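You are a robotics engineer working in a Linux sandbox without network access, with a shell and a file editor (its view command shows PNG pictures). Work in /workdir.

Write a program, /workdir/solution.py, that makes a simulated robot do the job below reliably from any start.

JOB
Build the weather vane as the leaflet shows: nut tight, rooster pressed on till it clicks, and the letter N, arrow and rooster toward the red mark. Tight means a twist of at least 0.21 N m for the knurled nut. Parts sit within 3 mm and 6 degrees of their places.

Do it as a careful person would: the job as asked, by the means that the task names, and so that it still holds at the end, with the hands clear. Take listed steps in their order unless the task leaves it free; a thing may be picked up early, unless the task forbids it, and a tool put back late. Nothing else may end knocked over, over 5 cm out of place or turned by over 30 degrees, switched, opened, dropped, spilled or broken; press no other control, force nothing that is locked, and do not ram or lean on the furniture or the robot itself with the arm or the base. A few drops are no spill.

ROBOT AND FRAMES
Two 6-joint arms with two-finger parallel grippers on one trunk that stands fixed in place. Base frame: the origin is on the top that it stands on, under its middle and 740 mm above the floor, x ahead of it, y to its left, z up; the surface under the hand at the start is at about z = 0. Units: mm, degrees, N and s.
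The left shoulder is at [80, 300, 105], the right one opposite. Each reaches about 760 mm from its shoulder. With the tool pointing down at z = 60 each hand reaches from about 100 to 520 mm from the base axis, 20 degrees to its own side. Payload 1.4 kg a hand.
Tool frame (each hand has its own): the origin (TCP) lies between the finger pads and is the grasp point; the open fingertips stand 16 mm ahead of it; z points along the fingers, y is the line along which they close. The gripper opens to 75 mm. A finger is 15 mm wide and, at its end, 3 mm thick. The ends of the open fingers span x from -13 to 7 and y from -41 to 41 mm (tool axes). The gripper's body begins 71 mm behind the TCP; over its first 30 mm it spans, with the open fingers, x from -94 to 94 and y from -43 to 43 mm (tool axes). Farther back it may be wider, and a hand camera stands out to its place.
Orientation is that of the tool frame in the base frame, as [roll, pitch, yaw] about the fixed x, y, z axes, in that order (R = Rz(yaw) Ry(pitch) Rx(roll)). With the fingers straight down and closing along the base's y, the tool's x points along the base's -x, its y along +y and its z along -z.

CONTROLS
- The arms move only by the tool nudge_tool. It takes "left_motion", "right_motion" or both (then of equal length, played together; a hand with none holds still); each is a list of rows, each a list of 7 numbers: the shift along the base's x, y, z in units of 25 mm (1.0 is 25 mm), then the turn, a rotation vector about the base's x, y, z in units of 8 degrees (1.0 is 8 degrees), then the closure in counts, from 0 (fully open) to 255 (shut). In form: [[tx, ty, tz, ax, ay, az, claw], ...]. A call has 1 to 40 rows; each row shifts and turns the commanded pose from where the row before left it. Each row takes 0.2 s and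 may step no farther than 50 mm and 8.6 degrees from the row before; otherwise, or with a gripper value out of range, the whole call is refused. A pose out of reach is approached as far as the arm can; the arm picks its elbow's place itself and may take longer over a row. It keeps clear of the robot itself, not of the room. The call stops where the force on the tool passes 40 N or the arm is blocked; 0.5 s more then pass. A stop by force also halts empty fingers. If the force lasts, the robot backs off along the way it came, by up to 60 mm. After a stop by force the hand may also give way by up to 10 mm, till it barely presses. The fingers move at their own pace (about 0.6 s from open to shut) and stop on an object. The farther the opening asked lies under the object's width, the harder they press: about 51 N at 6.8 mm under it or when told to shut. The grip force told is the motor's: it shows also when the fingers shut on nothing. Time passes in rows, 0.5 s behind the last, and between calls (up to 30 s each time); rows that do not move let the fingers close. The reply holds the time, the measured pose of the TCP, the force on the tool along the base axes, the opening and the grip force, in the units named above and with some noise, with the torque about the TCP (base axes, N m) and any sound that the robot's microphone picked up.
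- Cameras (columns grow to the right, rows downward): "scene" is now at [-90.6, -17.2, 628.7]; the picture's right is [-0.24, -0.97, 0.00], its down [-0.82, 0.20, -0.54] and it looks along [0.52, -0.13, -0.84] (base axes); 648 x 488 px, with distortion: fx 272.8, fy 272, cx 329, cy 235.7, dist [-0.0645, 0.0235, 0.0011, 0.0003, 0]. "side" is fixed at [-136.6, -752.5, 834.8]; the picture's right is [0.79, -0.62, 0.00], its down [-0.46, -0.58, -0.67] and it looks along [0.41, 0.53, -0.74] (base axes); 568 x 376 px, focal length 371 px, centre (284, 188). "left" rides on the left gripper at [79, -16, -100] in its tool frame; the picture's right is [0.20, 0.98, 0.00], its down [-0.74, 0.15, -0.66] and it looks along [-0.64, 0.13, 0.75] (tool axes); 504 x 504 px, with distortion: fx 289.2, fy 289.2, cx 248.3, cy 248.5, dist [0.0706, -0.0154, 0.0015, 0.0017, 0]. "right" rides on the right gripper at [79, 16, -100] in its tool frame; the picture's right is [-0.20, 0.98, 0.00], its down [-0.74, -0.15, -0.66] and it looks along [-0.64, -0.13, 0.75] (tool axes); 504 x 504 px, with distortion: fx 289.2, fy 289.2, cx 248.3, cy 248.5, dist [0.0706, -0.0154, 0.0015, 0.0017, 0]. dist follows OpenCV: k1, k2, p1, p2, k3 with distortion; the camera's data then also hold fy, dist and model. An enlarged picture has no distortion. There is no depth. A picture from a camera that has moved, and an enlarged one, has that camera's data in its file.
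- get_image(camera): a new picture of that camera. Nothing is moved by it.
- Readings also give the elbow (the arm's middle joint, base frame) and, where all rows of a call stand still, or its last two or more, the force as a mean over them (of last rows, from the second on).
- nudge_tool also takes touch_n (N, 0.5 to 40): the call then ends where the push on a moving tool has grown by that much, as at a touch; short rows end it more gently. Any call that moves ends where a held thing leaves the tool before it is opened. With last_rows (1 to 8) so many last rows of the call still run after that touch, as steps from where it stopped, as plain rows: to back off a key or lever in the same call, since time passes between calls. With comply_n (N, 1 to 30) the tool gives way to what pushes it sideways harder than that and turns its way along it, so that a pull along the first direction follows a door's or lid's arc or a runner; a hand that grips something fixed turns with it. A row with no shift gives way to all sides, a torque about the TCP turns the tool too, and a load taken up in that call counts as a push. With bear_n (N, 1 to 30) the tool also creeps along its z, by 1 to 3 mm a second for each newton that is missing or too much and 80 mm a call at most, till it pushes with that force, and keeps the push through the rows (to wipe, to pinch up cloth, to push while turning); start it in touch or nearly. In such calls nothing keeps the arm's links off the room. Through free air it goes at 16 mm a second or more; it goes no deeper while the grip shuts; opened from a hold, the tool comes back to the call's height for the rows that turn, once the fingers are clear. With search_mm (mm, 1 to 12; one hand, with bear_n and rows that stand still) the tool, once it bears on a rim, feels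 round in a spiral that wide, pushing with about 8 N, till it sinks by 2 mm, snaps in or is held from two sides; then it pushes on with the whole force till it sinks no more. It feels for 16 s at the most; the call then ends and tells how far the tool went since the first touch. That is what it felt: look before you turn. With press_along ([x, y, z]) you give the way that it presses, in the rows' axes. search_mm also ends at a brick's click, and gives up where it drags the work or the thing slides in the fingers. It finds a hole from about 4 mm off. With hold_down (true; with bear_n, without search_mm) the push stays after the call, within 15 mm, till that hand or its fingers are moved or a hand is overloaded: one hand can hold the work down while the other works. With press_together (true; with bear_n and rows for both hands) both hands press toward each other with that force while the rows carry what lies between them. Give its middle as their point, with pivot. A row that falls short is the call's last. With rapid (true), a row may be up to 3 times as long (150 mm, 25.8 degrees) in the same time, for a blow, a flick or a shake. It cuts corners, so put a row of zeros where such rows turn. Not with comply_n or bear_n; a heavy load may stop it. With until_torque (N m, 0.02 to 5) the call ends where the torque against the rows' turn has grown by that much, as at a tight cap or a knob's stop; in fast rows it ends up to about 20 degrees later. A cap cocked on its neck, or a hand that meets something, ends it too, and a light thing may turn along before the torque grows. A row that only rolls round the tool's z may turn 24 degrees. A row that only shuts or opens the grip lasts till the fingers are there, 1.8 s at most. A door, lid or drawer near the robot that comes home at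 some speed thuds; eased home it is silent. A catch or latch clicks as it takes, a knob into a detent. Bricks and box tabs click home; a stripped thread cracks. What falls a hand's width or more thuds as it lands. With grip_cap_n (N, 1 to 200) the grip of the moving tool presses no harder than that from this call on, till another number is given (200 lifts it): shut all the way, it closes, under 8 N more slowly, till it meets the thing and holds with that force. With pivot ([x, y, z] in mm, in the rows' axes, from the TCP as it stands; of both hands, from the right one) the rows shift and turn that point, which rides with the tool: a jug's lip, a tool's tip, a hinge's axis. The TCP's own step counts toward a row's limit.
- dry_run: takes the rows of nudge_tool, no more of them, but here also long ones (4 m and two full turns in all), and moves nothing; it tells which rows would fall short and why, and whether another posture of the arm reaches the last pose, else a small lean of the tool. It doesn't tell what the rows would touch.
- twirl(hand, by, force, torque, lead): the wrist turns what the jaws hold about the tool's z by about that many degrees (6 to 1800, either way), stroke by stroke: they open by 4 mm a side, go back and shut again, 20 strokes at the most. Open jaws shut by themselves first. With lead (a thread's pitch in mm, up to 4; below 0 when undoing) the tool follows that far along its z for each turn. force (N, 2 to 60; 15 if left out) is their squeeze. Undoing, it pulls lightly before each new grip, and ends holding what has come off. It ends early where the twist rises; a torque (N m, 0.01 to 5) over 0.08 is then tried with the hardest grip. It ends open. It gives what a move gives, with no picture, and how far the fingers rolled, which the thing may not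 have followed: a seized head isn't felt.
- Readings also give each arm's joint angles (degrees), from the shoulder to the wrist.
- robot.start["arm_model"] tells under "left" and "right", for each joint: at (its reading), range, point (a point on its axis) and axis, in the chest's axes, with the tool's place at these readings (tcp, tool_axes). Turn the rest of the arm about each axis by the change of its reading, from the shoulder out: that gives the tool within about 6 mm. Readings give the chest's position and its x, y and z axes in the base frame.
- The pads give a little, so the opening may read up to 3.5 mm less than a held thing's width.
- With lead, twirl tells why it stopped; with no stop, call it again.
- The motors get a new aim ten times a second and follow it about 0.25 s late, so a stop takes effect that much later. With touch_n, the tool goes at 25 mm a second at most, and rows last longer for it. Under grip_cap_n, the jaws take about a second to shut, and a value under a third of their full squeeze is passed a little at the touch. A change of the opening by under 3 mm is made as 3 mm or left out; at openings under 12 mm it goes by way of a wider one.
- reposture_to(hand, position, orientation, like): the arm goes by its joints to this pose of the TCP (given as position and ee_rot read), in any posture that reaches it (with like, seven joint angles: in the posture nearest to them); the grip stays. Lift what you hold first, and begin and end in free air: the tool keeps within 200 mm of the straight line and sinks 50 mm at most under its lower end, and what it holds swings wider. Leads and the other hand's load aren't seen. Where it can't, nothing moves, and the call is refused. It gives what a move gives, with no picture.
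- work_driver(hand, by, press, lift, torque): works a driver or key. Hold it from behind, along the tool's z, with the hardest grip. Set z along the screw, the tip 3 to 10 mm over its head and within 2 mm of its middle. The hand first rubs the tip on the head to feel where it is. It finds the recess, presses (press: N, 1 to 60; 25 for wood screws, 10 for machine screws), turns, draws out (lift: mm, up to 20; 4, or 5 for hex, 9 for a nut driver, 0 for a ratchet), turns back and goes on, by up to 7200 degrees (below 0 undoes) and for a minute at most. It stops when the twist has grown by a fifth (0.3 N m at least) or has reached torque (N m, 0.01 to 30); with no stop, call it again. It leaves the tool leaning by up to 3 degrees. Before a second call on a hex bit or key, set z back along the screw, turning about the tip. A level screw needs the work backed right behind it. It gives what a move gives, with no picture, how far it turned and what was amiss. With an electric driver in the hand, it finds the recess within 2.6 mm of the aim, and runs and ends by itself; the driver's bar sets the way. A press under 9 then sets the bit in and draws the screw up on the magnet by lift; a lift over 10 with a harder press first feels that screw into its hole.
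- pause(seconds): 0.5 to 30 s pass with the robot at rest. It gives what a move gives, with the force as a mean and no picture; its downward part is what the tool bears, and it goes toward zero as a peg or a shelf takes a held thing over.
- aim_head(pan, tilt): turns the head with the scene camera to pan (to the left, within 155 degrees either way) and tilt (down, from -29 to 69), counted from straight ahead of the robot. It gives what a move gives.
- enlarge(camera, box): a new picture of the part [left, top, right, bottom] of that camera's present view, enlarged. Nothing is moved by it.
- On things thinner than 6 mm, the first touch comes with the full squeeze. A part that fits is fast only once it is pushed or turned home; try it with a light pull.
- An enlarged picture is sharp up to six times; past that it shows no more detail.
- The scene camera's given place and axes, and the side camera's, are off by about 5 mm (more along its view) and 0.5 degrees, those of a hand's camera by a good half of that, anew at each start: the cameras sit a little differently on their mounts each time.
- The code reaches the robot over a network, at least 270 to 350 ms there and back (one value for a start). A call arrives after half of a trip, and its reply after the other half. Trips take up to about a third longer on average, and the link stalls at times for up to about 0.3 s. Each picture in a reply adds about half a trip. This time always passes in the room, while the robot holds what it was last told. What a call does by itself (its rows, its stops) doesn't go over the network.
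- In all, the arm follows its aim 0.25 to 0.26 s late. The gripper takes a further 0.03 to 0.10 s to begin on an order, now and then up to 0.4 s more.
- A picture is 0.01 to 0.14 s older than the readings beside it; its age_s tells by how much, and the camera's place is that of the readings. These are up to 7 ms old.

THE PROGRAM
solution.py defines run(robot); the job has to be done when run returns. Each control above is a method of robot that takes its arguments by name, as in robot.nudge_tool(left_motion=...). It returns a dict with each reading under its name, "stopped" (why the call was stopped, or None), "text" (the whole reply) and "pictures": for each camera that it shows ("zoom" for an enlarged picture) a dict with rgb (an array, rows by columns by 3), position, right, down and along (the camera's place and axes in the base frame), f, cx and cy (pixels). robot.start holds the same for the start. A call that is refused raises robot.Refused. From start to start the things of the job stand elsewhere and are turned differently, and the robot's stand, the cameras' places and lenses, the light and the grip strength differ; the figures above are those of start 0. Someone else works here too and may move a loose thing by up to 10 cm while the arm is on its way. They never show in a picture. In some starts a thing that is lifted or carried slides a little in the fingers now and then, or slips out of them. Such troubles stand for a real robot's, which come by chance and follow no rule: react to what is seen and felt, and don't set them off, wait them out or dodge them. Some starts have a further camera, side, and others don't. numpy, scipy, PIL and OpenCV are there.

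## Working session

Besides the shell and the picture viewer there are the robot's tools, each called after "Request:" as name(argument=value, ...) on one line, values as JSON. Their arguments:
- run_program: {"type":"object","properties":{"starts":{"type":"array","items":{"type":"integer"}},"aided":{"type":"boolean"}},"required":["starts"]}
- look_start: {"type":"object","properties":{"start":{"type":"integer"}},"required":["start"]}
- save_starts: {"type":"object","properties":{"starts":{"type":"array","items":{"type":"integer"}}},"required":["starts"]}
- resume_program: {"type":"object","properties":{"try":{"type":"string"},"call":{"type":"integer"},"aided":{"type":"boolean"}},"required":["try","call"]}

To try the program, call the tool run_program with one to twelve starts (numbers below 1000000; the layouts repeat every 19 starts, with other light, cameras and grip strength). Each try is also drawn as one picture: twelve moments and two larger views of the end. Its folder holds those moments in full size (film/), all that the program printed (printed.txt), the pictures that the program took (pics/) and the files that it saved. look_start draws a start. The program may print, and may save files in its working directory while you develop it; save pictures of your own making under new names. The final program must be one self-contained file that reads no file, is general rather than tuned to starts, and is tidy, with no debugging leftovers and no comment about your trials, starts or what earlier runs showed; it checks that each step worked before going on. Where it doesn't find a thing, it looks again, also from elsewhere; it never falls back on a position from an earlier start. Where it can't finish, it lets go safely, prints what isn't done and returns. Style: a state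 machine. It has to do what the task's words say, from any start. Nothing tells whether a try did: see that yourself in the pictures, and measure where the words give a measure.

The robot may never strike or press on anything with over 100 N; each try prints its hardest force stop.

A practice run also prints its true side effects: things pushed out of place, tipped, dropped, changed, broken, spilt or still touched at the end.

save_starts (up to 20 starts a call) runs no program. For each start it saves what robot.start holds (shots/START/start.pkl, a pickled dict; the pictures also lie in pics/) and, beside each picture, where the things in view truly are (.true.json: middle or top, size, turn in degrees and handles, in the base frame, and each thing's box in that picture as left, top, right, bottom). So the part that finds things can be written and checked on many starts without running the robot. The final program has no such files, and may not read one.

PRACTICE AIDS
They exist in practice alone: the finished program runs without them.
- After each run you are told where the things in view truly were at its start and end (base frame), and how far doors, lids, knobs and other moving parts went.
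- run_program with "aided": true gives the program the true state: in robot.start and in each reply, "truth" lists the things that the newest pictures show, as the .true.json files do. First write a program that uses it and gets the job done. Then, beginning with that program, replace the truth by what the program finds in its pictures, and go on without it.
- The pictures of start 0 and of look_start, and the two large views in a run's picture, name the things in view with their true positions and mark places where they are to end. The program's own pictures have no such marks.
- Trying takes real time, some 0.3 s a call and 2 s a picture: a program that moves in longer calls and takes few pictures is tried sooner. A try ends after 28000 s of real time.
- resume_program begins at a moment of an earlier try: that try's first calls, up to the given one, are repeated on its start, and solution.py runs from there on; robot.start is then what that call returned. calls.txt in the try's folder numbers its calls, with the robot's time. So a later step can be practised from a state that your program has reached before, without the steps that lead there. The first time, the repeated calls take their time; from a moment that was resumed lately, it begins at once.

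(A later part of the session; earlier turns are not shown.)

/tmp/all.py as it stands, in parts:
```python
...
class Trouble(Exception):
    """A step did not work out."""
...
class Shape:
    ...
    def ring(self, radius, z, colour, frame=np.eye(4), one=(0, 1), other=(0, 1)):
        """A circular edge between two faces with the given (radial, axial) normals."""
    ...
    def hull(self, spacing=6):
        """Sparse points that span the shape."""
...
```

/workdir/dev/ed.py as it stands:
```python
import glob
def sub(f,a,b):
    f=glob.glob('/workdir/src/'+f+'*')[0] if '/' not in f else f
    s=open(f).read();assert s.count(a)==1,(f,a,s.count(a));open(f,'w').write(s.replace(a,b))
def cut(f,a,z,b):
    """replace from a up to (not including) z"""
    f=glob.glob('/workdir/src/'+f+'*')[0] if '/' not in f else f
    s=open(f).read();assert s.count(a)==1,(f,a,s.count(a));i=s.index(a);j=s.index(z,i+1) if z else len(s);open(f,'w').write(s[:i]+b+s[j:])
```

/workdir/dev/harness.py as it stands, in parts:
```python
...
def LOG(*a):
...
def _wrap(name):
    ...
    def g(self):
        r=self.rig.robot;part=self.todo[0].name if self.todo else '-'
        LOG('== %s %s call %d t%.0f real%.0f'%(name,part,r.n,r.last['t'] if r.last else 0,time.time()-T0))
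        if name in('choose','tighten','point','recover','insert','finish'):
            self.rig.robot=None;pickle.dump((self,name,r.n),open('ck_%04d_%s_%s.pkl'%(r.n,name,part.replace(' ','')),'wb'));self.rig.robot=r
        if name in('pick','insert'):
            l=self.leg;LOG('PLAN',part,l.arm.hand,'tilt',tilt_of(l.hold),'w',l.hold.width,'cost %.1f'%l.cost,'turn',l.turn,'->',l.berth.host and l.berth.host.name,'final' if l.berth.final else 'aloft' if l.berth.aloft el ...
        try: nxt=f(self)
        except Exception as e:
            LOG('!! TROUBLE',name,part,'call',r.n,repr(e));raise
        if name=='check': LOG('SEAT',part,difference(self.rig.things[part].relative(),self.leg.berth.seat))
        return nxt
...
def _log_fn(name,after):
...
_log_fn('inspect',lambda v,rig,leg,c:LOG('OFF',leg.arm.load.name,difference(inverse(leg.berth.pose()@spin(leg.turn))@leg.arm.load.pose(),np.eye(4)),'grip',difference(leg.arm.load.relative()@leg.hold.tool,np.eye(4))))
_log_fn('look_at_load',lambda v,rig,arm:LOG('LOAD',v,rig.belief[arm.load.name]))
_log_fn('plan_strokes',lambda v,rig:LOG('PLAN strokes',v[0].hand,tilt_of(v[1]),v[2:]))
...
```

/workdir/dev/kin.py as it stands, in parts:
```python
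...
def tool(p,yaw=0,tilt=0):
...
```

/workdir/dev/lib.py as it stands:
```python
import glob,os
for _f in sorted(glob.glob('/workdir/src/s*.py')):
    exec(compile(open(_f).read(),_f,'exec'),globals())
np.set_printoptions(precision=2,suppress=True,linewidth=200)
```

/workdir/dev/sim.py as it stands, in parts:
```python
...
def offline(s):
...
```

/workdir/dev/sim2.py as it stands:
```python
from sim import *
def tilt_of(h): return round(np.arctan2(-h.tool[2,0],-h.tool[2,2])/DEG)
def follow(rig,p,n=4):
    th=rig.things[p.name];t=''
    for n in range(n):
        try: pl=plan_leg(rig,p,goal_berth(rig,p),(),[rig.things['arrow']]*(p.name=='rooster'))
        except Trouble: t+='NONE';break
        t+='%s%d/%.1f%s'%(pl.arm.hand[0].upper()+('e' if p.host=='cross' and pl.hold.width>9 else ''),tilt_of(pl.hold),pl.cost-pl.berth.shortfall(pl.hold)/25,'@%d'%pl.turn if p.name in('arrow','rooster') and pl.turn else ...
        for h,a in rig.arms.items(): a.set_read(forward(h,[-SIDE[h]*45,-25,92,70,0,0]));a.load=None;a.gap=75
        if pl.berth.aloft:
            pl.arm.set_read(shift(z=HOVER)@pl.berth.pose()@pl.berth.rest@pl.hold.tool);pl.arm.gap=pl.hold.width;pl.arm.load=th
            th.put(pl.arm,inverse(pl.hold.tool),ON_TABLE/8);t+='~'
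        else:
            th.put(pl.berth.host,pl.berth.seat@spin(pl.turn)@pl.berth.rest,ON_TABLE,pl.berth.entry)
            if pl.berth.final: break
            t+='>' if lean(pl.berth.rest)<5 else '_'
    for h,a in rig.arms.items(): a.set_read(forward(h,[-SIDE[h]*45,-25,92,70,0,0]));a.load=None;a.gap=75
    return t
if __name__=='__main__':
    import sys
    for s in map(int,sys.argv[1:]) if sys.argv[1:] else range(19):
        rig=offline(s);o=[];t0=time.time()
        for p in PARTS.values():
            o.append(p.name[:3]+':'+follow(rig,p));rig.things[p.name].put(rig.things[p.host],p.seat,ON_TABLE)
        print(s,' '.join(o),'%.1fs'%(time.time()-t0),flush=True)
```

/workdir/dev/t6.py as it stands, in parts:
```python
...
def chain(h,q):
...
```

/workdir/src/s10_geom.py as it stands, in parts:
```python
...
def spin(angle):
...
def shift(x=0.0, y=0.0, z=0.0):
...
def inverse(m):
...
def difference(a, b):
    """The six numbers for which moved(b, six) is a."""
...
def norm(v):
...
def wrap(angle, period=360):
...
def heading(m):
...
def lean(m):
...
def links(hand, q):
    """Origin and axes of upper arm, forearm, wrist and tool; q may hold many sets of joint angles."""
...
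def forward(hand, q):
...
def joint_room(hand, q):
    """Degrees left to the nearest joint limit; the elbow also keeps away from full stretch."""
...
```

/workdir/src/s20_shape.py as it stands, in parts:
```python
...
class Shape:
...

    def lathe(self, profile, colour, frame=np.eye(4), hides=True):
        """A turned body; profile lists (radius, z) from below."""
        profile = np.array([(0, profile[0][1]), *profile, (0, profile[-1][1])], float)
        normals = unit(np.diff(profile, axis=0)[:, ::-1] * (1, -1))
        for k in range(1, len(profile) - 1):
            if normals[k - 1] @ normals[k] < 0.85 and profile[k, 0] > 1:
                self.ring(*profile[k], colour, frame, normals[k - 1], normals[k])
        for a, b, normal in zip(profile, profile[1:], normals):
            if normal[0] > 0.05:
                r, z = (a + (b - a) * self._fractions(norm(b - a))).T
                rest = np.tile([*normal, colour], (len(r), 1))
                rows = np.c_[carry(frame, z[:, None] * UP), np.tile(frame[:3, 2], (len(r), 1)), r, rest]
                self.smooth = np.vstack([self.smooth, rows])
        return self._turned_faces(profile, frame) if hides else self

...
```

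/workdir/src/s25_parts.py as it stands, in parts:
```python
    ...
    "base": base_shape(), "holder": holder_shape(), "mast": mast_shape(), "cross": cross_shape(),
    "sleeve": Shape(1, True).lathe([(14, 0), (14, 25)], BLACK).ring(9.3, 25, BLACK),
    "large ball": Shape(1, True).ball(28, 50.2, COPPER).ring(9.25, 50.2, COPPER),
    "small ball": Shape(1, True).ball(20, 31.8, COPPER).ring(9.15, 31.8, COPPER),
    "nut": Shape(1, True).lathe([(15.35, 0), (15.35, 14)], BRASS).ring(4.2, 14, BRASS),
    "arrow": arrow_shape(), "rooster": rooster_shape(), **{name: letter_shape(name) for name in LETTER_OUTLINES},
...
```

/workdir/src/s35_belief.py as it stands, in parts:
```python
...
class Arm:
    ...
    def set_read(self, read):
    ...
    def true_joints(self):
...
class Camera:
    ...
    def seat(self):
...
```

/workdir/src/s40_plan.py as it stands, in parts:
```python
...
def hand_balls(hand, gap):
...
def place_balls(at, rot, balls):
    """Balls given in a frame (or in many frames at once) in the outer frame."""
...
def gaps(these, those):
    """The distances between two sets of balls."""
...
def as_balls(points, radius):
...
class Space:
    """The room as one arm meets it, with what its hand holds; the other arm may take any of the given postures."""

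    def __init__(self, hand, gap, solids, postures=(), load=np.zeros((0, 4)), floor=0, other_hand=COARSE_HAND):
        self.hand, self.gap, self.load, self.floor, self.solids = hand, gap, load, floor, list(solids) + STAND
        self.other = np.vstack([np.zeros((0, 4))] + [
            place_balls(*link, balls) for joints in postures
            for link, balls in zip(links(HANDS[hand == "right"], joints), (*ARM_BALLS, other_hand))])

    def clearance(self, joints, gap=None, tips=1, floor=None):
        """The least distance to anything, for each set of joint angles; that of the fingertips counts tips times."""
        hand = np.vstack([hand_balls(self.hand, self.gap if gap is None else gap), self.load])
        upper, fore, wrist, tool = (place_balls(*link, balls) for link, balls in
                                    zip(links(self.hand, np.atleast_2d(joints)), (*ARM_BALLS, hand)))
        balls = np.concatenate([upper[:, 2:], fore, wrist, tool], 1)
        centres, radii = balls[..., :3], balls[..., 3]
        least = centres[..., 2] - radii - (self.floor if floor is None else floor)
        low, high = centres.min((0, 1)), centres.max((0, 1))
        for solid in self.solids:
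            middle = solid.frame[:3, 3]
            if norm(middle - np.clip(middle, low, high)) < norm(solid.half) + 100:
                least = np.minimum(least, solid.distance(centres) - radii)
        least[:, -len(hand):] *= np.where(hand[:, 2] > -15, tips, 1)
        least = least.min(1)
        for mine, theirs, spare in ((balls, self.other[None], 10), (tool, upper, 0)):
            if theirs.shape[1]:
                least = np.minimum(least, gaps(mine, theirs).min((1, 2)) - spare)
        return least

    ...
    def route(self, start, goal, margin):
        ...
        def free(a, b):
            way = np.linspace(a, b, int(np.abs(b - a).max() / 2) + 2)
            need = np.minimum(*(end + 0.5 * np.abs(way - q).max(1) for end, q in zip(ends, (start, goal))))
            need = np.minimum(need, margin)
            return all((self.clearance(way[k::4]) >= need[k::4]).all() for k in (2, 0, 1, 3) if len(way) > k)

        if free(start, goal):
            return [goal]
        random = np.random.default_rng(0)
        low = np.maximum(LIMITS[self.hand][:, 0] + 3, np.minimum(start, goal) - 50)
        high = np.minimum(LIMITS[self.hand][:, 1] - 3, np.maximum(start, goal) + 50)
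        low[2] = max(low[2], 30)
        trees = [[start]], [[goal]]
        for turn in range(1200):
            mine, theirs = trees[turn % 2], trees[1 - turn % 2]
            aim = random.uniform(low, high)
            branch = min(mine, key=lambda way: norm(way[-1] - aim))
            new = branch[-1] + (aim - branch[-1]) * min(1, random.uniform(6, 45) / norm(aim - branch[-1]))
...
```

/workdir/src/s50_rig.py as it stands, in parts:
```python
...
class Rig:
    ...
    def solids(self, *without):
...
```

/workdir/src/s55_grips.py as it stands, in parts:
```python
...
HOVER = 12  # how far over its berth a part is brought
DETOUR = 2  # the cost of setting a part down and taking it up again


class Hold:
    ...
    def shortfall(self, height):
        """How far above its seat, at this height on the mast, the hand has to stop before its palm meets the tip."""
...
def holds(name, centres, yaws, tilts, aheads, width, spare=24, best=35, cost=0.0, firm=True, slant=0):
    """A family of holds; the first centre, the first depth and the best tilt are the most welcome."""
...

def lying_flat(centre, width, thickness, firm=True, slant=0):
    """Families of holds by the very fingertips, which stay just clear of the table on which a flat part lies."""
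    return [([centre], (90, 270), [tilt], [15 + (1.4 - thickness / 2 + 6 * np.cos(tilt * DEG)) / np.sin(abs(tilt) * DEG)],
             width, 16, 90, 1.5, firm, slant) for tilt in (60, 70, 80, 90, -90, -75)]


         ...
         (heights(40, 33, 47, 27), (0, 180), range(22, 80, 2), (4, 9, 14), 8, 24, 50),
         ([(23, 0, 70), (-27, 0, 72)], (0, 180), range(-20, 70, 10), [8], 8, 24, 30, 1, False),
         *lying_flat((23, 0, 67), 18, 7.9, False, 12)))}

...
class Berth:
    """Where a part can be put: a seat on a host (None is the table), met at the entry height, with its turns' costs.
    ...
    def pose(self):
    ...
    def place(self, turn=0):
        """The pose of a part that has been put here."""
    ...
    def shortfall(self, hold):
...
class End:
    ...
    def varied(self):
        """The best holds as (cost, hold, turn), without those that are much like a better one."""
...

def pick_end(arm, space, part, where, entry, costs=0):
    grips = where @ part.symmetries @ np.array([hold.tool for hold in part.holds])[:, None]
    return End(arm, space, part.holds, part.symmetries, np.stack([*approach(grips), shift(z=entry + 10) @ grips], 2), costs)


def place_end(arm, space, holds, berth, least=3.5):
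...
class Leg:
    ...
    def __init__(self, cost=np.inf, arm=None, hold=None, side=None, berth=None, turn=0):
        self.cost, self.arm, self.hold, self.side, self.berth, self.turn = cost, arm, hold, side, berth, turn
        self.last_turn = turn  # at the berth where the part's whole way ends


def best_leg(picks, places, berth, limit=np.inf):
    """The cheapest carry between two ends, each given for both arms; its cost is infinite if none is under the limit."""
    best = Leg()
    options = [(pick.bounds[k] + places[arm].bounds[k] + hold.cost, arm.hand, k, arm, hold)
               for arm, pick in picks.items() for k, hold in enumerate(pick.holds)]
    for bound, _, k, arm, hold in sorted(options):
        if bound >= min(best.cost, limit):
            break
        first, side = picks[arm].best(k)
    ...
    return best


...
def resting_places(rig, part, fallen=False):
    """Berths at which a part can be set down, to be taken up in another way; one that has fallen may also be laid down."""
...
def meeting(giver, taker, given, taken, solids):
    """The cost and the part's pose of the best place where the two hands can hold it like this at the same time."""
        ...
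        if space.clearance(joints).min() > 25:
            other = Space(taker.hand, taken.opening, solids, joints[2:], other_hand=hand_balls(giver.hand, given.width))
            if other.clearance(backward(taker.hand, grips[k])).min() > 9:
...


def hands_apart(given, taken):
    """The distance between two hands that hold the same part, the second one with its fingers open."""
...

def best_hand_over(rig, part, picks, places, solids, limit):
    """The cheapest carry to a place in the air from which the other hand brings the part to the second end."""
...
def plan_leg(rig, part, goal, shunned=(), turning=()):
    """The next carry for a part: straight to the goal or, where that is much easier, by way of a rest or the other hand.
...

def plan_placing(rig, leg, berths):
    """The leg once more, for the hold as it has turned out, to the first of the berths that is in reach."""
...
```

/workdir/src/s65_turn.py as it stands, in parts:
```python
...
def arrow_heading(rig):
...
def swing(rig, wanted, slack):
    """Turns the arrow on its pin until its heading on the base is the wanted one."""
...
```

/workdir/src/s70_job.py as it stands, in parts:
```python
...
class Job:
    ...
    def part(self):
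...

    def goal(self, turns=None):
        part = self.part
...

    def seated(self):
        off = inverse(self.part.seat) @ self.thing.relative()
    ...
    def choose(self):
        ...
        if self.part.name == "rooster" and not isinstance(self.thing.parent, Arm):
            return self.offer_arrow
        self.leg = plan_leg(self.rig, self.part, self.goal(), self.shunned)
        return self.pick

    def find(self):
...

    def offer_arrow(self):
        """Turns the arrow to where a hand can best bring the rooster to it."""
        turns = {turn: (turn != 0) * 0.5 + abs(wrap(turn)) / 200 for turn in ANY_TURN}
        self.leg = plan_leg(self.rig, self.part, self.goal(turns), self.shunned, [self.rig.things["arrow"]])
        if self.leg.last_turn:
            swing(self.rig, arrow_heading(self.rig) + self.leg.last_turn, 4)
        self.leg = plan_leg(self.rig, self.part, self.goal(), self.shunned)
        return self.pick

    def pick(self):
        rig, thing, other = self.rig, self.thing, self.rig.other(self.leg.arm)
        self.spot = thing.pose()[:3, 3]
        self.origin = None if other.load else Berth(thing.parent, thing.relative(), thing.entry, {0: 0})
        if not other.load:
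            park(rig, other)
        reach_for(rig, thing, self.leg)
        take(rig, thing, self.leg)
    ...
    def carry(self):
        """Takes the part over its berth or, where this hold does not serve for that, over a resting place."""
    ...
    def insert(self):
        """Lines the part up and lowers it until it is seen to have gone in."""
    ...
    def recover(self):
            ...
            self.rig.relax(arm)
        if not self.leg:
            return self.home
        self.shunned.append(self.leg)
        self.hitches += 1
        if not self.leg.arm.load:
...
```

```bash
cd /workdir
cd dev && cat > t1.py <<'E'
from harness import *
job,name,n=pickle.load(open('/workdir/runs/025_start15/ck_0113_choose_rooster.pkl','rb')) if os.path.exists('/workdir/runs/025_start15/ck_0113_choose_rooster.pkl') else None
rig=job.rig;part=PARTS['rooster']
turns = {turn: (turn != 0) * 0.5 + abs(wrap(turn)) / 200 for turn in ANY_TURN}
l=plan_leg(rig,part,job.goal(turns),(),[rig.things['arrow']]);print(l.arm.hand,tilt_of(l.hold),l.hold.tool[:3,3],l.cost,l.last_turn,l.berth.aloft)
def show(goal,solids):
    for arm in rig.arms.values():
        e=place_end(arm,Space(arm.hand,75,solids),part.holds,goal)
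        print(arm.hand,[(round(c,1),tilt_of(h),round(heading(h.tool)),round(h.tool[2,3]),t) for c,h,t in e.varied()][:8])
        e=pick_end(arm,Space(arm.hand,75,solids),part,rig.things['rooster'].pose(),12)
        print(' pick',[(round(c,1),tilt_of(h),round(heading(h.tool)),np.round(h.tool[[0,2],3])) for c,h,t in e.varied()][:8])
show(job.goal(turns),rig.solids(rig.things['rooster'],rig.things['arrow']))
job,name,n=pickle.load(open('/workdir/runs/025_start15/ck_0132_choose_rooster.pkl','rb'));rig=job.rig
show(job.goal(),rig.solids(rig.things['rooster']))
show(job.goal(),rig.solids(rig.things['rooster'],rig.things['arrow']))
E
ls ../runs/025_start15/ck*roo*; python3 t1.py
```

```text
../runs/025_start15/ck_0092_choose_rooster.pkl
../runs/025_start15/ck_0109_recover_rooster.pkl
../runs/025_start15/ck_0111_choose_rooster.pkl
../runs/025_start15/ck_0111_recover_rooster.pkl
../runs/025_start15/ck_0113_choose_rooster.pkl
../runs/025_start15/ck_0130_recover_rooster.pkl
../runs/025_start15/ck_0132_choose_rooster.pkl
../runs/025_start15/ck_0132_recover_rooster.pkl
../runs/025_start15/ck_0134_choose_rooster.pkl
../runs/025_start15/ck_0134_finish_rooster.pkl
left 70 [ 24.03 -13.6   71.84] 3.7216463285998937 0 True
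right [(np.float64(0.5), 50, 180, 49, 0), (np.float64(0.6), 64, 180, 46, 0), (np.float64(0.7), 78, 180, 42, 0), (np.float64(1.1), 68, 180, 32, 0), (np.float64(1.4), 50, 0, 43, 210), (np.float64(1.5), 64, 0, 42, 210), (np.float64(1.6), 78, 0, 41, 210), (np.float64(1.8), 50, 0, 56, 210)]
 pick []
left [(np.float64(1.1), 50, 0, 43, 90), (np.float64(1.2), 64, 0, 42, 90), (np.float64(1.3), 50, 180, 49, 300), (np.float64(1.4), 78, 0, 41, 90), (np.float64(1.4), 64, 180, 46, 315), (np.float64(1.5), 78, 180, 42, 300), (np.float64(1.5), 52, 0, 56, 90), (np.float64(1.6), 70, 0, 28, 90)]
 pick [(np.float64(1.1), 22, 180, array([-1., 44.])), (np.float64(1.8), 36, 180, array([-2., 43.])), (np.float64(1.9), 70, -120, array([24., 72.])), (np.float64(1.9), 22, 0, array([ 1., 44.])), (np.float64(2.0), 22, 180, array([-5., 60.])), (np.float64(2.3), -20, 0, array([20., 78.])), (np.float64(2.5), 20, 180, array([20., 78.])), (np.float64(2.9), -10, 0, array([-28.,  80.]))]
right [(np.float64(0.2), 50, 0, 43, 0), (np.float64(0.5), 60, 0, 47, 0), (np.float64(0.6), 48, 0, 56, 0), (np.float64(1.2), 56, 0, 29, 0)]
 pick []
left []
 pick [(np.float64(1.1), 22, 180, array([-1., 44.])), (np.float64(1.8), 36, 180, array([-2., 43.])), (np.float64(1.9), 70, -120, array([24., 72.])), (np.float64(1.9), 22, 0, array([ 1., 44.])), (np.float64(2.0), 22, 180, array([-5., 60.])), (np.float64(2.3), -20, 0, array([20., 78.])), (np.float64(2.5), 20, 180, array([20., 78.])), (np.float64(2.9), -10, 0, array([-28.,  80.]))]
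right [(np.float64(0.2), 50, 0, 43, 0), (np.float64(0.2), 64, 0, 42, 0), (np.float64(0.4), 78, 0, 41, 0), (np.float64(0.5), 50, 0, 56, 0), (np.float64(0.7), 70, 0, 28, 0), (np.float64(0.7), 64, 0, 53, 0), (np.float64(0.7), 56, 0, 29, 0)]
 pick []
left []
 pick [(np.float64(1.1), 22, 180, array([-1., 44.])), (np.float64(1.8), 36, 180, array([-2., 43.])), (np.float64(1.9), 70, -120, array([24., 72.])), (np.float64(1.9), 22, 0, array([ 1., 44.])), (np.float64(2.0), 22, 180, array([-5., 60.])), (np.float64(2.3), -20, 0, array([20., 78.])), (np.float64(2.5), 20, 180, array([20., 78.])), (np.float64(2.9), -10, 0, array([-28.,  80.]))]
```

```bash
cd /workdir/dev && python3 - <<'E'
from ed import *
# ---- plan_leg: whole-way cost and a limit instead of turning things
sub('s55','''        self.last_turn = turn  # at the berth where the part's whole way ends
''','')
cut('s55','def best_hand_over(','def plan_placing(','''def best_hand_over(rig, picks, places, solids, limit):
    """The cheapest carry to a place in the air from which the other hand brings the part to the second end."""
    best = Leg()
    for giver, pick in picks.items():
        taker = rig.other(giver)
        pairs = [(first + second + HAND_OVER, given, side, taken) for (first, given, side), (second, taken, _)
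                 in itertools.product(pick.varied(), places[taker].varied()) if hands_apart(given, taken) > 20]
        for cost, given, side, taken in sorted(pairs, key=lambda pair: pair[0])[:40]:
            more, where = meeting(giver, taker, given, taken, solids) if cost + 0.5 < limit else (np.inf, None)
            if cost + more < limit:
                berth = Berth(None, shift(*where[:3, 3] - HOVER * UP), 0, {0: 0}, rest=pose(where[:3, :3]), aloft=True)
                best, limit = Leg(cost + more, giver, given, side, berth), cost + more
    return best


class Way:
    """Plans how a part gets from where it is to a berth; holds like those of the shunned legs are avoided."""

    def __init__(self, rig, part, shunned):
        self.rig, self.part, self.shunned, thing = rig, part, shunned, rig.things[part.name]
        self.solids, self.fallen = rig.solids(thing), isinstance(thing.parent, Arm) or lean(thing.pose()) > 20
        self.spaces = {arm: Space(arm.hand, 75, self.solids) for arm in rig.arms.values()}
        if isinstance(giver := thing.parent, Arm):
            taker = rig.other(giver)
            beside = Space(taker.hand, 75, self.solids, [giver.true_joints()], other_hand=hand_balls(giver.hand, round(giver.gap)))
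            self.source = self.picks(thing.pose(), -10, {taker: beside})
        else:
            self.source = self.picks(thing.pose(), thing.entry, self.spaces)

    def picks(self, where, entry, spaces):
        def dislike(arm, hold):
            return sum(leg.arm is arm and norm(difference(leg.hold.tool, hold.tool)) < 14 for leg in self.shunned)

        return {arm: pick_end(arm, space, self.part, where, entry, [[dislike(arm, hold)] for hold in self.part.holds])
                for arm, space in spaces.items()}

    def places(self, berth):
        return {arm: place_end(arm, space, self.part.holds, berth) for arm, space in self.spaces.items()}

    def first_leg(self, goal, limit=np.inf):
        """A carry straight to the goal or, where that is much easier, to a rest or the other hand; it costs the whole way."""
        target = self.places(goal)
        best, least = best_leg(self.source, target, goal, limit), min(end.bounds.min() for end in target.values())
        for berth in resting_places(self.rig, self.part, self.fallen):
            if (spare := min(best.cost - 0.1, limit) - DETOUR) < least + 0.5:
                break
            if (first := best_leg(self.source, self.places(berth), berth, spare - least)).arm:
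                onward = self.picks(berth.place(), berth.entry, self.spaces)
                first.cost += DETOUR + best_leg(onward, target, goal, spare - first.cost).cost
                best = min(best, first, key=price)
        if min(best.cost, limit) > least + HAND_OVER + 1.5:
            best = min(best, best_hand_over(self.rig, self.source, target, self.solids, min(best.cost, limit)), key=price)
        return best

    def next_leg(self, goal):
        """The first leg to the goal; failing that, a part that has fallen is stood up somewhere."""
        places = itertools.islice(resting_places(self.rig, self.part), 8 if self.fallen else 0)
        for berth in itertools.chain([goal], places):
            if (leg := self.first_leg(berth)).arm:
                return leg
        raise Trouble(f"no hand can bring the {self.part.name} to its place")


''')
sub('s55','''def best_leg(picks''','''def price(leg):
    return leg.cost


def best_leg(picks''')
sub('s55','''DETOUR = 2  # the cost of setting a part down and taking it up again
''','''DETOUR, HAND_OVER = 2, 3  # the costs of setting a part down on its way, and of passing it from hand to hand
''')
sub('s55',"shift(z=entry + 10) @ grips], 2), costs)","shift(z=entry + 10) @ grips], 2), np.array(costs))")
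sub('s55',"def pick_end(arm, space, part, where, entry, costs=0):","def pick_end(arm, space, part, where, entry, costs):")
cut('s70','    def goal(self','    def seated','''    def goal(self):
        """The part's place; the arrow may go on at any heading."""
        part = self.part
        turns = {turn: abs(wrap(turn)) / 180 for turn in ANY_TURN} if part.name == "arrow" else dict.fromkeys(part.same, 0)
        return Berth(self.rig.things[part.host], part.seat, part.entry, turns, True)

    def way(self):
        return Way(self.rig, self.part, self.shunned)

''')
sub('s70','''            return self.offer_arrow
        self.leg = plan_leg(self.rig, self.part, self.goal(), self.shunned)
        return self.pick
''','''            return self.offer_arrow
        return self.pick
''')
cut('s70','    def offer_arrow(','        self.spot = thing.pose()[:3, 3]\n        self.origin','''    def offer_arrow(self):
        """Turns the arrow to where the rooster can best be brought to it."""
        arrow, least, best = self.rig.things["arrow"], np.inf, 0
        anchor = arrow.anchor
        for turn in sorted(range(-180, 180, 15), key=abs):
            arrow.anchor, effort = anchor @ spin(turn), (turn != 0) * 0.5 + abs(turn) / 200
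            if (cost := self.way().first_leg(self.goal(), least - effort).cost + effort) < least:
                least, best = cost, turn
        arrow.anchor = anchor
        swing(self.rig, arrow_heading(self.rig) + best, 3.5)
        return self.pick

    def pick(self):
        self.leg = self.way().next_leg(self.goal())
        rig, thing, other = self.rig, self.thing, self.rig.other(self.leg.arm)
''')
sub('s70','''        if not self.leg:
            return self.home
        self.shunned.append(self.leg)
''','''        if not self.leg:
            return self.home
        self.shunned.append(self.leg)
''')
# ---- router: one low way point first
sub('s40','''        low = np.maximum(LIMITS[self.hand][:, 0] + 3''','''        vias = start + (goal - start) * random.uniform(0.1, 0.9, (500, 1)) + random.normal(size=(500, 6)) * random.uniform(3, 35, (500, 1))
        vias = vias[joint_room(self.hand, vias) > 2]
        costs = norm(vias - start) + norm(vias - goal) + links(self.hand, vias)[3][0][:, 2] / 4
        for via in vias[np.argsort(costs)][:250]:
            if self.clearance(via)[0] > margin and free(start, via) and free(via, goal):
                return [via, goal]
        low = np.maximum(LIMITS[self.hand][:, 0] + 3''')
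H='/workdir/dev/harness.py'
sub(H,"""        if name in('pick','insert'):
            l=self.leg;LOG('PLAN',part,l.arm.hand,'tilt',tilt_of(l.hold),'w',l.hold.width,'cost %.1f'%l.cost,'turn',l.turn,'->',l.berth.host and l.berth.host.name,'final' if l.berth.final else 'aloft' if l.berth.aloft else 'rest')
""","")
sub(H,"_log_fn('look_at_load'","""def _plan(l): LOG('PLAN',l.hold.name,l.arm.hand,'tilt',tilt_of(l.hold),'w',l.hold.width,'cost %.1f'%l.cost,'turn',l.turn,'->',l.berth.host and l.berth.host.name,'final' if l.berth.final else 'aloft' if l.berth.aloft else 'rest',l.berth.place()[:3,3].round())
_log_fn('reach_for',lambda *a:None)
_rf=lib.reach_for
def _reach(rig,thing,leg): _plan(leg);return _rf(rig,thing,leg)
lib.reach_for=_reach
_log_fn('plan_placing',lambda v,*a:_plan(v))
_log_fn('look_at_load'""")
open('/workdir/dev/sim2.py','w').write('''from sim import *
def tilt_of(h): return round(np.arctan2(-h.tool[2,0],-h.tool[2,2])/DEG)
def rest_arms(rig):
    for h,a in rig.arms.items(): a.set_read(forward(h,[-SIDE[h]*45,-25,92,70,0,0]));a.load=None;a.gap=75
import lib
def follow(rig,p,n=5):
    th=rig.things[p.name];t=''
    job=Job.__new__(Job);job.rig=rig;job.todo=[p];job.shunned=[]
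    def fake(rig,wanted,slack): a=rig.things['arrow'];a.anchor=a.anchor@spin(wanted-arrow_heading(rig))
    for n in range(n):
        if p.name=='rooster' and not isinstance(th.parent,Arm):
            old,lib.swing=lib.swing,fake;job.offer_arrow();lib.swing=old
        try: pl=job.way().next_leg(job.goal())
        except Trouble: t+='NONE';break
        t+='%s%d/%.1f%s'%(pl.arm.hand[0].upper()+('e' if p.host=='cross' and pl.hold.width>9 else ''),tilt_of(pl.hold),pl.cost-pl.berth.shortfall(pl.hold)/25,'@%d'%(pl.turn if p.name=='arrow' else arrow_heading(rig)) if p.name in('arrow','rooster') and pl.berth.final else '')
        rest_arms(rig)
        if pl.berth.aloft:
            pl.arm.set_read(shift(z=HOVER)@pl.berth.place()@pl.hold.tool);pl.arm.gap=pl.hold.width;pl.arm.load=th
            th.put(pl.arm,inverse(pl.hold.tool),ON_TABLE/8);t+='~'
        else:
            th.put(pl.berth.host,pl.berth.seat@spin(pl.turn)@pl.berth.rest,ON_TABLE,pl.berth.entry)
            if pl.berth.final: break
            t+='>' if lean(pl.berth.rest)<5 else '_'
    else: t+='LOOP'
    rest_arms(rig)
    return t
if __name__=='__main__':
    import sys
    only=[a for a in sys.argv[1:] if not a.isdigit()];ss=[int(a) for a in sys.argv[1:] if a.isdigit()]
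    for s in ss or range(19):
        rig=offline(s);o=[];t0=time.time()
        for p in PARTS.values():
            if not only or p.name in only: o.append(p.name[:3]+':'+follow(rig,p))
            rig.things[p.name].put(rig.things[p.host],p.seat,ON_TABLE)
        print(s,' '.join(o),'%.1fs'%(time.time()-t0),flush=True)
''')
E
(timeout 560 python3 sim2.py rooster 0 1 2 3 4 5 6 7 8 9 > /tmp/a.txt 2>&1 &) ; timeout 560 python3 sim2.py rooster 10 11 12 13 14 15 16 17 18 > /tmp/b.txt 2>&1; cat /tmp/a.txt /tmp/b.txt
```

```text
0 roo:R48/0.3@-45 3.1s
1 roo:R48/0.4@-59 1.0s
2 roo:L48/0.9@-119 14.7s
3 roo:R48/0.7@-105 1.0s
/workdir/src/s55_grips.py:329: RuntimeWarning: invalid value encountered in scalar subtract
  if (first := best_leg(self.source, self.places(berth), berth, spare - least)).arm:
4 roo:R48/0.8@-75 1.8s
5 roo:R48/0.3@-75 6.2s
6 roo:R48/0.4@-59 2.8s
7 roo:L48/0.5@-90 10.5s
8 roo:R50/0.4@-45 2.4s
9 roo:R48/0.4@-45 1.3s
10 roo:R48/0.4@-45 2.9s
11 roo:R48/0.3@-45 4.7s
12 roo:NONE 15.8s
13 roo:R56/1.3@-45 5.0s
14 roo:L48/1.1@-119 13.3s
15 roo:NONE 15.1s
16 roo:L46/2.1@-119 17.7s
17 roo:R48/0.3@-45 2.3s
/workdir/src/s55_grips.py:329: RuntimeWarning: invalid value encountered in scalar subtract
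  if (first := best_leg(self.source, self.places(berth), berth, spare - least)).arm:
18 roo:R48/0.3@-59 3.9s
```

```bash
cd /workdir/dev && cat > t1.py <<'E'
from sim2 import *
import sys
for s in (12,15):
    rig=offline(s);part=PARTS['rooster']
    for p in PARTS.values():
        if p is not part: rig.things[p.name].put(rig.things[p.host],p.seat,ON_TABLE)
    ar=rig.things['arrow'];an=ar.anchor
    job=Job.__new__(Job);job.rig=rig;job.todo=[part];job.shunned=[]
    w=job.way();L,R=rig.arms['left'],rig.arms['right']
    f=lambda h:(tilt_of(h),round(heading(h.tool)),*np.round(h.tool[[0,2],3]).astype(int).tolist())
    print(s,'pick',[(round(float(c),1),*f(h)) for c,h,t in w.source[L].varied()], [f(h) for c,h,t in w.source[R].varied()])
    for turn in range(-180,180,30):
        ar.anchor=an@spin(turn);w=job.way();t=w.places(job.goal())
        print(turn,'L',[(round(float(c),1),*f(h)) for c,h,_ in t[L].varied()][:3],'R',[(round(float(c),1),*f(h)) for c,h,_ in t[R].varied()][:4])
        pairs=sorted([(round(float(hands_apart(g,h))),f(g),f(h),g,h) for _,g,_ in w.source[L].varied() for _,h,_ in t[R].varied()],key=lambda p:-p[0])[:4]
        for p in pairs: print('     ',p[:3],round(float(meeting(L,R,p[3],p[4],w.solids)[0]),1))
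E
python3 t1.py 2>&1 | cut -c1-260 | head -90
```

```text
12 pick [(1.3, 22, 180, -1, 44), (1.4, 22, 0, 1, 44), (1.9, 60, -110, 25, 75), (2.2, 22, 0, 5, 60), (2.3, 22, 180, -5, 60), (2.3, 36, 0, 2, 43), (2.4, -20, 0, 20, 78), (2.4, 36, 180, -2, 43), (2.5, -20, 180, -24, 80), (2.5, 10, 180, 22, 78), (2.6, -10, 180, 24
-180 L [(2.0, 66, 0, 4, 49), (2.7, 60, 0, 3, 35)] R [(1.0, 64, 180, -13, 53), (1.8, 60, 180, -12, 34)]
      (16, (60, -110, 25, 75), (60, 180, -12, 34)) inf
      (14, (60, -110, 25, 75), (64, 180, -13, 53)) inf
      (6, (-10, 180, 24, 78), (60, 180, -12, 34)) inf
      (1, (-10, 180, 24, 78), (64, 180, -13, 53)) inf
-150 L [(0.2, 50, 0, 3, 43), (0.5, 60, 0, 12, 47), (0.7, 48, 0, 10, 56)] R []
-120 L [(0.2, 50, 0, 3, 43), (0.4, 60, 0, 12, 47), (0.5, 48, 0, 10, 56)] R []
-90 L [(0.3, 54, 0, 3, 42), (0.7, 56, 0, 12, 55), (1.8, 68, 0, 4, 48)] R [(1.3, 66, 0, 8, 51), (1.8, 62, 0, 8, 37)]
      (9, (-10, 0, -28, 80), (62, 0, 8, 37)) inf
      (7, (-10, 0, -28, 80), (66, 0, 8, 51)) inf
      (1, (-20, 0, 20, 78), (62, 0, 8, 37)) inf
      (-4, (-20, 0, 20, 78), (66, 0, 8, 51)) inf
-60 L [] R [(0.2, 54, 0, 3, 42), (0.6, 54, 0, 11, 55), (1.5, 68, 0, 13, 52)]
      (10, (-10, 0, -28, 80), (68, 0, 13, 52)) inf
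      (1, (-20, 0, 20, 78), (68, 0, 13, 52)) inf
      (-5, (36, 180, -2, 43), (68, 0, 13, 52)) inf
      (-7, (-20, 0, 20, 78), (54, 0, 3, 42)) inf
-30 L [] R [(0.2, 54, 0, 3, 42), (0.6, 54, 0, 11, 55), (1.5, 68, 0, 13, 52)]
      (10, (-10, 0, -28, 80), (68, 0, 13, 52)) inf
      (1, (-20, 0, 20, 78), (68, 0, 13, 52)) inf
      (-5, (36, 180, -2, 43), (68, 0, 13, 52)) inf
      (-7, (-20, 0, 20, 78), (54, 0, 3, 42)) inf
0 L [(2.4, 68, 180, -13, 52), (3.1, 64, 180, -8, 37)] R [(0.9, 64, 0, 4, 49), (1.6, 60, 0, 3, 35)]
      (4, (-10, 0, -28, 80), (64, 0, 4, 49)) inf
      (3, (-10, 0, -28, 80), (60, 0, 3, 35)) inf
      (-3, (-20, 0, 20, 78), (60, 0, 3, 35)) inf
      (-7, (-20, 0, 20, 78), (64, 0, 4, 49)) inf
30 L [(0.5, 50, 180, -11, 49), (0.8, 64, 180, -13, 53), (1.4, 58, 180, -12, 34)] R []
60 L [(0.5, 50, 180, -11, 49), (0.7, 64, 180, -13, 53), (1.3, 58, 180, -12, 34)] R []
90 L [(0.7, 54, 180, -11, 48), (1.4, 68, 180, -13, 52), (1.4, 58, 180, -12, 34)] R [(1.2, 66, 180, -13, 53), (2.1, 62, 180, -12, 34)]
      (19, (60, -110, 25, 75), (62, 180, -12, 34)) 0.4
      (15, (60, -110, 25, 75), (66, 180, -13, 53)) inf
      (10, (-10, 180, 24, 78), (62, 180, -12, 34)) inf
      (3, (-10, 180, 24, 78), (66, 180, -13, 53)) inf
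120 L [] R [(0.5, 54, 180, -11, 48), (1.3, 68, 180, -13, 52), (1.3, 58, 180, -12, 34)]
      (16, (60, -110, 25, 75), (68, 180, -13, 52)) inf
      (12, (60, -110, 25, 75), (58, 180, -12, 34)) inf
      (7, (-10, 180, 24, 78), (68, 180, -13, 52)) inf
      (6, (60, -110, 25, 75), (54, 180, -11, 48)) inf
150 L [] R [(0.5, 54, 180, -11, 48), (1.3, 68, 180, -13, 52), (1.3, 58, 180, -12, 34)]
      (16, (60, -110, 25, 75), (68, 180, -13, 52)) inf
      (12, (60, -110, 25, 75), (58, 180, -12, 34)) inf
      (7, (-10, 180, 24, 78), (68, 180, -13, 52)) inf
      (6, (60, -110, 25, 75), (54, 180, -11, 48)) inf
15 pick [(1.1, 22, 180, -1, 44), (1.7, 22, 0, 1, 44), (1.9, 36, 180, -2, 43), (1.9, 60, -110, 25, 75), (2.0, 22, 180, -5, 60), (2.2, -20, 0, 20, 78), (2.4, 20, 180, 20, 78), (2.6, 22, 0, 5, 60), (2.7, 0, 180, 23, 78), (2.7, 0, 0, 23, 78), (2.7, -10, 180, -26, 
-180 L [(0.8, 62, 0, 4, 49), (1.3, 58, 0, 3, 35)] R [(1.1, 62, 180, -12, 47)]
      (17, (60, -110, 25, 75), (62, 180, -12, 47)) inf
      (-8, (-10, 180, -26, 80), (62, 180, -12, 47)) inf
      (-15, (22, 0, 5, 60), (62, 180, -12, 47)) inf
      (-16, (0, 180, 23, 78), (62, 180, -12, 47)) inf
-150 L [(0.2, 50, 0, 3, 43), (0.5, 60, 0, 12, 47), (0.9, 48, 0, 10, 56)] R []
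-120 L [(0.2, 50, 0, 3, 43), (0.4, 60, 0, 12, 47), (0.6, 48, 0, 10, 56)] R []
-90 L [(0.4, 58, 0, 3, 42), (0.8, 60, 0, 12, 54), (1.2, 52, 0, 3, 29)] R [(0.4, 58, 0, 3, 42), (0.8, 60, 0, 12, 54), (1.3, 52, 0, 3, 29)]
      (-2, (-10, 0, -28, 80), (60, 0, 12, 54)) inf
      (-4, (-10, 0, -28, 80), (52, 0, 3, 29)) inf
      (-5, (-10, 0, -28, 80), (58, 0, 3, 42)) inf
      (-6, (-20, 0, 20, 78), (58, 0, 3, 42)) inf
-60 L [] R [(0.2, 50, 0, 3, 43), (0.4, 60, 0, 12, 47), (0.7, 48, 0, 10, 56), (1.1, 56, 0, 3, 29)]
      (3, (-10, 0, -28, 80), (60, 0, 12, 47)) inf
      (1, (-10, 0, -28, 80), (56, 0, 3, 29)) inf
      (-9, (-20, 0, 20, 78), (60, 0, 12, 47)) inf
      (-9, (-20, 0, 20, 78), (56, 0, 3, 29)) inf
-30 L [] R [(0.2, 50, 0, 3, 43), (0.5, 60, 0, 12, 47), (1.1, 48, 0, 10, 56), (1.2, 56, 0, 3, 29)]
      (3, (-10, 0, -28, 80), (60, 0, 12, 47)) inf
      (1, (-10, 0, -28, 80), (56, 0, 3, 29)) inf
      (-9, (-20, 0, 20, 78), (60, 0, 12, 47)) inf
      (-9, (-20, 0, 20, 78), (56, 0, 3, 29)) inf
0 L [(1.1, 64, 180, -13, 53), (1.9, 58, 180, -12, 40)] R [(0.8, 62, 0, 4, 49), (1.2, 58, 0, 3, 35)]
      (0, (-10, 0, -28, 80), (58, 0, 3, 35)) inf
      (-1, (-10, 0, -28, 80), (62, 0, 4, 49)) inf
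      (-6, (-20, 0, 20, 78), (58, 0, 3, 35)) inf
      (-9, (-20, 0, 20, 78), (62, 0, 4, 49)) inf
30 L [(0.5, 50, 180, -11, 49), (0.8, 64, 180, -13, 53), (1.3, 58, 180, -12, 34)] R []
60 L [(0.5, 50, 180, -11, 49), (0.8, 64, 180, -13, 53), (1.3, 58, 180, -12, 34)] R []
90 L [(0.7, 58, 180, -12, 47), (2.1, 62, 180, -12, 34)] R [(0.8, 58, 180, -12, 47), (2.1, 62, 180, -12, 34)]
      (19, (60, -110, 25, 75), (62, 180, -12, 34)) 0.4
      (14, (60, -110, 25, 75), (58, 180, -12, 47)) inf
      (-6, (-10, 180, -26, 80), (62, 180, -12, 34)) inf
      (-7, (-10, 180, -26, 80), (58, 180, -12, 47)) inf
120 L [] R [(0.5, 50, 180, -11, 49), (0.8, 64, 180, -13, 53), (1.3, 58, 180, -12, 34)]
      (14, (60, -110, 25, 75), (64, 180, -13, 53)) inf
      (12, (60, -110, 25, 75), (58, 180, -12, 34)) inf
      (-1, (60, -110, 25, 75), (50, 180, -11, 49)) inf
      (-10, (-10, 180, -26, 80), (58, 180, -12, 34)) inf
150 L [] R [(0.5, 50, 180, -11, 49), (0.8, 64, 180, -13, 53), (1.3, 58, 180, -12, 34)]
      (14, (60, -110, 25, 75), (64, 180, -13, 53)) inf
      (12, (60, -110, 25, 75), (58, 180, -12, 34)) inf
      (-1, (60, -110, 25, 75), (50, 180, -11, 49)) inf
      (-10, (-10, 180, -26, 80), (58, 180, -12, 34)) inf
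```

```bash
cd /workdir/dev && python3 - <<'E'
from ed import *
cut('s40','    def __init__(self, hand, gap, solids, postures','    def clearance(','''    def __init__(self, hand, gap, solids, postures=(), load=np.zeros((0, 4)), floor=0, other_gap=None):
        self.hand, self.gap, self.load, self.floor, self.solids = hand, gap, load, floor, list(solids) + STAND
        other = HANDS[hand == "right"]
        bodies = [balls + (0, 0, 0, 10) for balls in (*ARM_BALLS, COARSE_HAND)]
        if other_gap is not None:
            bodies[-1] = hand_balls(other, round(other_gap)) + (0, 0, 0, 3)
        self.other = np.vstack([np.zeros((0, 4))] + [
            place_balls(*link, balls) for joints in postures for link, balls in zip(links(other, joints), bodies)])

''')
sub('s40','''        for mine, theirs, spare in ((balls, self.other[None], 10), (tool, upper, 0)):
            if theirs.shape[1]:
                least = np.minimum(least, gaps(mine, theirs).min((1, 2)) - spare)''','''        for mine, theirs in ((balls, self.other[None]), (tool, upper)):
            if theirs.shape[1]:
                least = np.minimum(least, gaps(mine, theirs).min((1, 2)))''')
sub('s40','''    """The room as one arm meets it, with what its hand holds; the other arm may take any of the given postures."""''',
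'''    """The room as one arm meets it, with what its hand holds; the other arm may take any of the given postures.

    The other hand is given a wide berth, unless its fingers' gap is told.
    """''')
sub('s55',"other_hand=hand_balls(giver.hand, given.width))","other_gap=given.width)")
sub('s55',"other_hand=hand_balls(giver.hand, round(giver.gap)))","other_gap=giver.gap)")
sub('s55',"hands_apart(given, taken) > 20]","hands_apart(given, taken) > 13]")
sub('s55','''         ([(23, 0, 70), (-27, 0, 72)]''','''         ([(23, 0, 66)], (90, 270), range(50, 92, 4), (11, 13), 18.4, 16, 62, 1.5, True, 12),
         ([(23, 0, 70), (-27, 0, 72)]''')
sub('s55','''        best, least = best_leg(self.source, target, goal, limit), min(end.bounds.min() for end in target.values())
''','''        best, least = best_leg(self.source, target, goal, limit), min(end.bounds.min() for end in target.values())
        if least == np.inf:
            return best
''')
E
python3 - <<'E'
from sim2 import *
print([(tilt_of(h),round(float(h.tightness),1),round(float(gaps(hand_balls("right",h.opening),as_balls(carry(inverse(h.tool),SHAPES['rooster'].hull(2)),0)).min()),1)) for h in PARTS['rooster'].holds if h.width==18.4][:22])
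E
(timeout 560 python3 sim2.py rooster 2 14 16 > /tmp/a.txt 2>&1 &) ; timeout 560 python3 sim2.py rooster 12 15 13 > /tmp/b.txt 2>&1; sleep 5; cat /tmp/a.txt /tmp/b.txt
```

```text
[(50, 0.0, 1.2), (50, 0.0, 1.6), (54, inf, 1.2), (54, 0.0, 1.9), (58, inf, 1.5), (58, 0.0, 2.2), (62, inf, 1.9), (62, 0.0, 2.5), (66, 0.0, 2.2), (66, 0.0, 3.1), (70, 0.0, 2.8), (70, 0.0, 4.0), (74, 0.0, 3.5), (74, 0.0, 4.9), (78, 0.0, 4.5), (78, 0.0, 5.4), (82, 0.0, 5.5), (82, 0.0, 5.8), (86, 0.0, 6.1), (86, 0.0, 6.3), (90, 0.0, 6.4), (90, 0.0, 6.9)]
2 roo:L66/1.9@0 2.1s
14 roo:L48/1.1@-119 2.0s
16 roo:L62/1.7@-29 3.1s
12 roo:L66/1.9@0 0.4s
15 roo:L70/2.1@0 0.4s
13 roo:R66/1.9@0 3.8s
```

```bash
cd /workdir/dev && python3 - <<'E'
from sim2 import *
pts=SHAPES['rooster'].sharp[:,:3]
for tilt in (58,66,74):
  for ahead in (11,13):
    r=[]
    for z in range(62,74):
      for slant in (6,12,18):
        x=23+(z-66)*0.2
        hs=holds('rooster',[(x,0,z)],(90,270),[tilt],[ahead],18.4,14,62,1.5,True,slant)
        c=min(gaps(hand_balls("right",g),as_balls(carry(inverse(h.tool@shift(z=-b)),pts),0)).min() for h in hs for g in (h.opening,26) for b in (0,3,6))
        r.append((round(float(c),1),z,slant))
    print(tilt,ahead,sorted(r)[::-1][:5])
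E
python3 - <<'E'
import sys;sys.path.insert(0,'/workdir/dev')
from lib import *
im=np.full((560,620,3),255,np.uint8)
for o,c in ((ROOSTER_OUTLINE,(0,90,200)),(ROOSTER_COMB,(0,0,255)),(ROOSTER_LEG,(0,90,200)),(ROOSTER_LEG+(10,0),(0,90,200))):
    cv2.polylines(im,[np.int32(o*(5,-5)+(340,530))],True,c,1)
cv2.imwrite('/workdir/v/a.png',im)
E
cd /workdir; ls runs/025_start15/ov | tail -3; grep -l . /dev/null; grep -h "rooster" runs/017_start9/log.txt | grep found | head -5
```

```text
58 11 [(1.6, 62, 18), (1.0, 63, 18), (0.5, 64, 18), (-0.3, 65, 18), (-0.5, 69, 18)]
58 13 [(1.7, 62, 18), (1.0, 63, 18), (0.3, 64, 18), (0.1, 68, 18), (0.0, 69, 18)]
66 11 [(2.9, 62, 18), (2.4, 63, 18), (1.6, 64, 18), (1.0, 62, 12), (0.9, 65, 18)]
66 13 [(2.8, 62, 18), (2.7, 63, 18), (2.2, 64, 18), (1.7, 65, 18), (1.5, 68, 18)]
74 11 [(3.2, 62, 12), (3.0, 65, 18), (3.0, 64, 18), (2.9, 63, 18), (2.8, 62, 18)]
74 13 [(3.3, 68, 18), (3.3, 64, 12), (3.2, 65, 12), (3.2, 63, 12), (3.1, 67, 18)]
0121.jpg
0124.jpg
0130.jpg
 @559 rooster found 0.67 n594 off[ 0.1 0.8 1.1 0.6 0.6 -0.1] sd[4. 1.1 4.1 1.2 4. 1.1] cpu0.1
 @561 rooster found 0.64 n587 off[ 0.1 1.1 -0.1 -0.2 -0.1 0. ] sd[4. 0.9 4.1 1.2 4. 1.1] cpu0.1
 @571 rooster found 0.75 n314 off[-0.7 1.3 0.8 -0.7 -2.2 0.1] sd[2.9 2.9 2.5 1.9 1.9 4.1] cpu0.1
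 @572 rooster found 0.67 n244 off[ 0.5 0.2 -1.7 -0.4 0.9 1.7] sd[1.3 2.5 2.6 3.9 1.7 1.7] cpu0.1
 @576 rooster found 0.68 n368 off[ 0.4 -0.3 1.9 -1.6 -0.9 -0.1] sd[2.5 2.6 1.4 1.6 1.6 4. ] cpu0.1
```

```bash
cd /workdir/dev && python3 - <<'E'
from ed import *
sub('s55','''([(23, 0, 66)], (90, 270), range(50, 92, 4), (11, 13), 18.4, 16, 62, 1.5, True, 12)''','''([(22.5, 0, 64)], (90, 270), range(62, 92, 4), [12], 18.4, 14, 74, 2.5, True, 14)''')
sub('s55','''*lying_flat((23, 0, 67), 18, 7.9, False, 12)''','''*lying_flat((23, 0, 66), 18.4, 7.9, 2.5, 13)''')
sub('s55','''def lying_flat(centre, width, thickness, firm=True, slant=0):''','''def lying_flat(centre, width, thickness, cost=1.5, slant=0):''')
sub('s55','''width, 16, 90, 1.5, firm, slant)''','''width, 16, 90, cost, True, slant)''')
sub('s25','''.ring(9.3, 25, BLACK)''','''.bore(9.3, 25, BLACK)''')
sub('s25','''.ring(9.25, 50.2, COPPER)''','''.bore(9.25, 50.2, COPPER)''')
sub('s25','''.ring(9.15, 31.8, COPPER)''','''.bore(9.15, 31.8, COPPER)''')
sub('s25','''.ring(4.2, 14, BRASS)''','''.bore(4.2, 14, BRASS)''')
sub('s20','''    def lathe(self''','''    def bore(self, radius, height, colour):
        return self.ring(radius, 0, colour, one=(0, -1), other=(0, -1)).ring(radius, height, colour)

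    def lathe(self''')
E
(timeout 560 python3 sim2.py rooster 2 14 16 > /tmp/a.txt 2>&1 &) ; timeout 560 python3 sim2.py rooster 12 15 13 > /tmp/b.txt 2>&1; sleep 8; cat /tmp/a.txt /tmp/b.txt
```

```text
2 roo:L48/0.9@-119 2.4s
14 roo:L48/1.1@-119 2.5s
16 roo:L46/2.1@-119 3.6s
12 roo:L66/3.0@0 0.3s
15 roo:L70/3.1@0 0.3s
13 roo:R56/1.3@-45 4.4s
```

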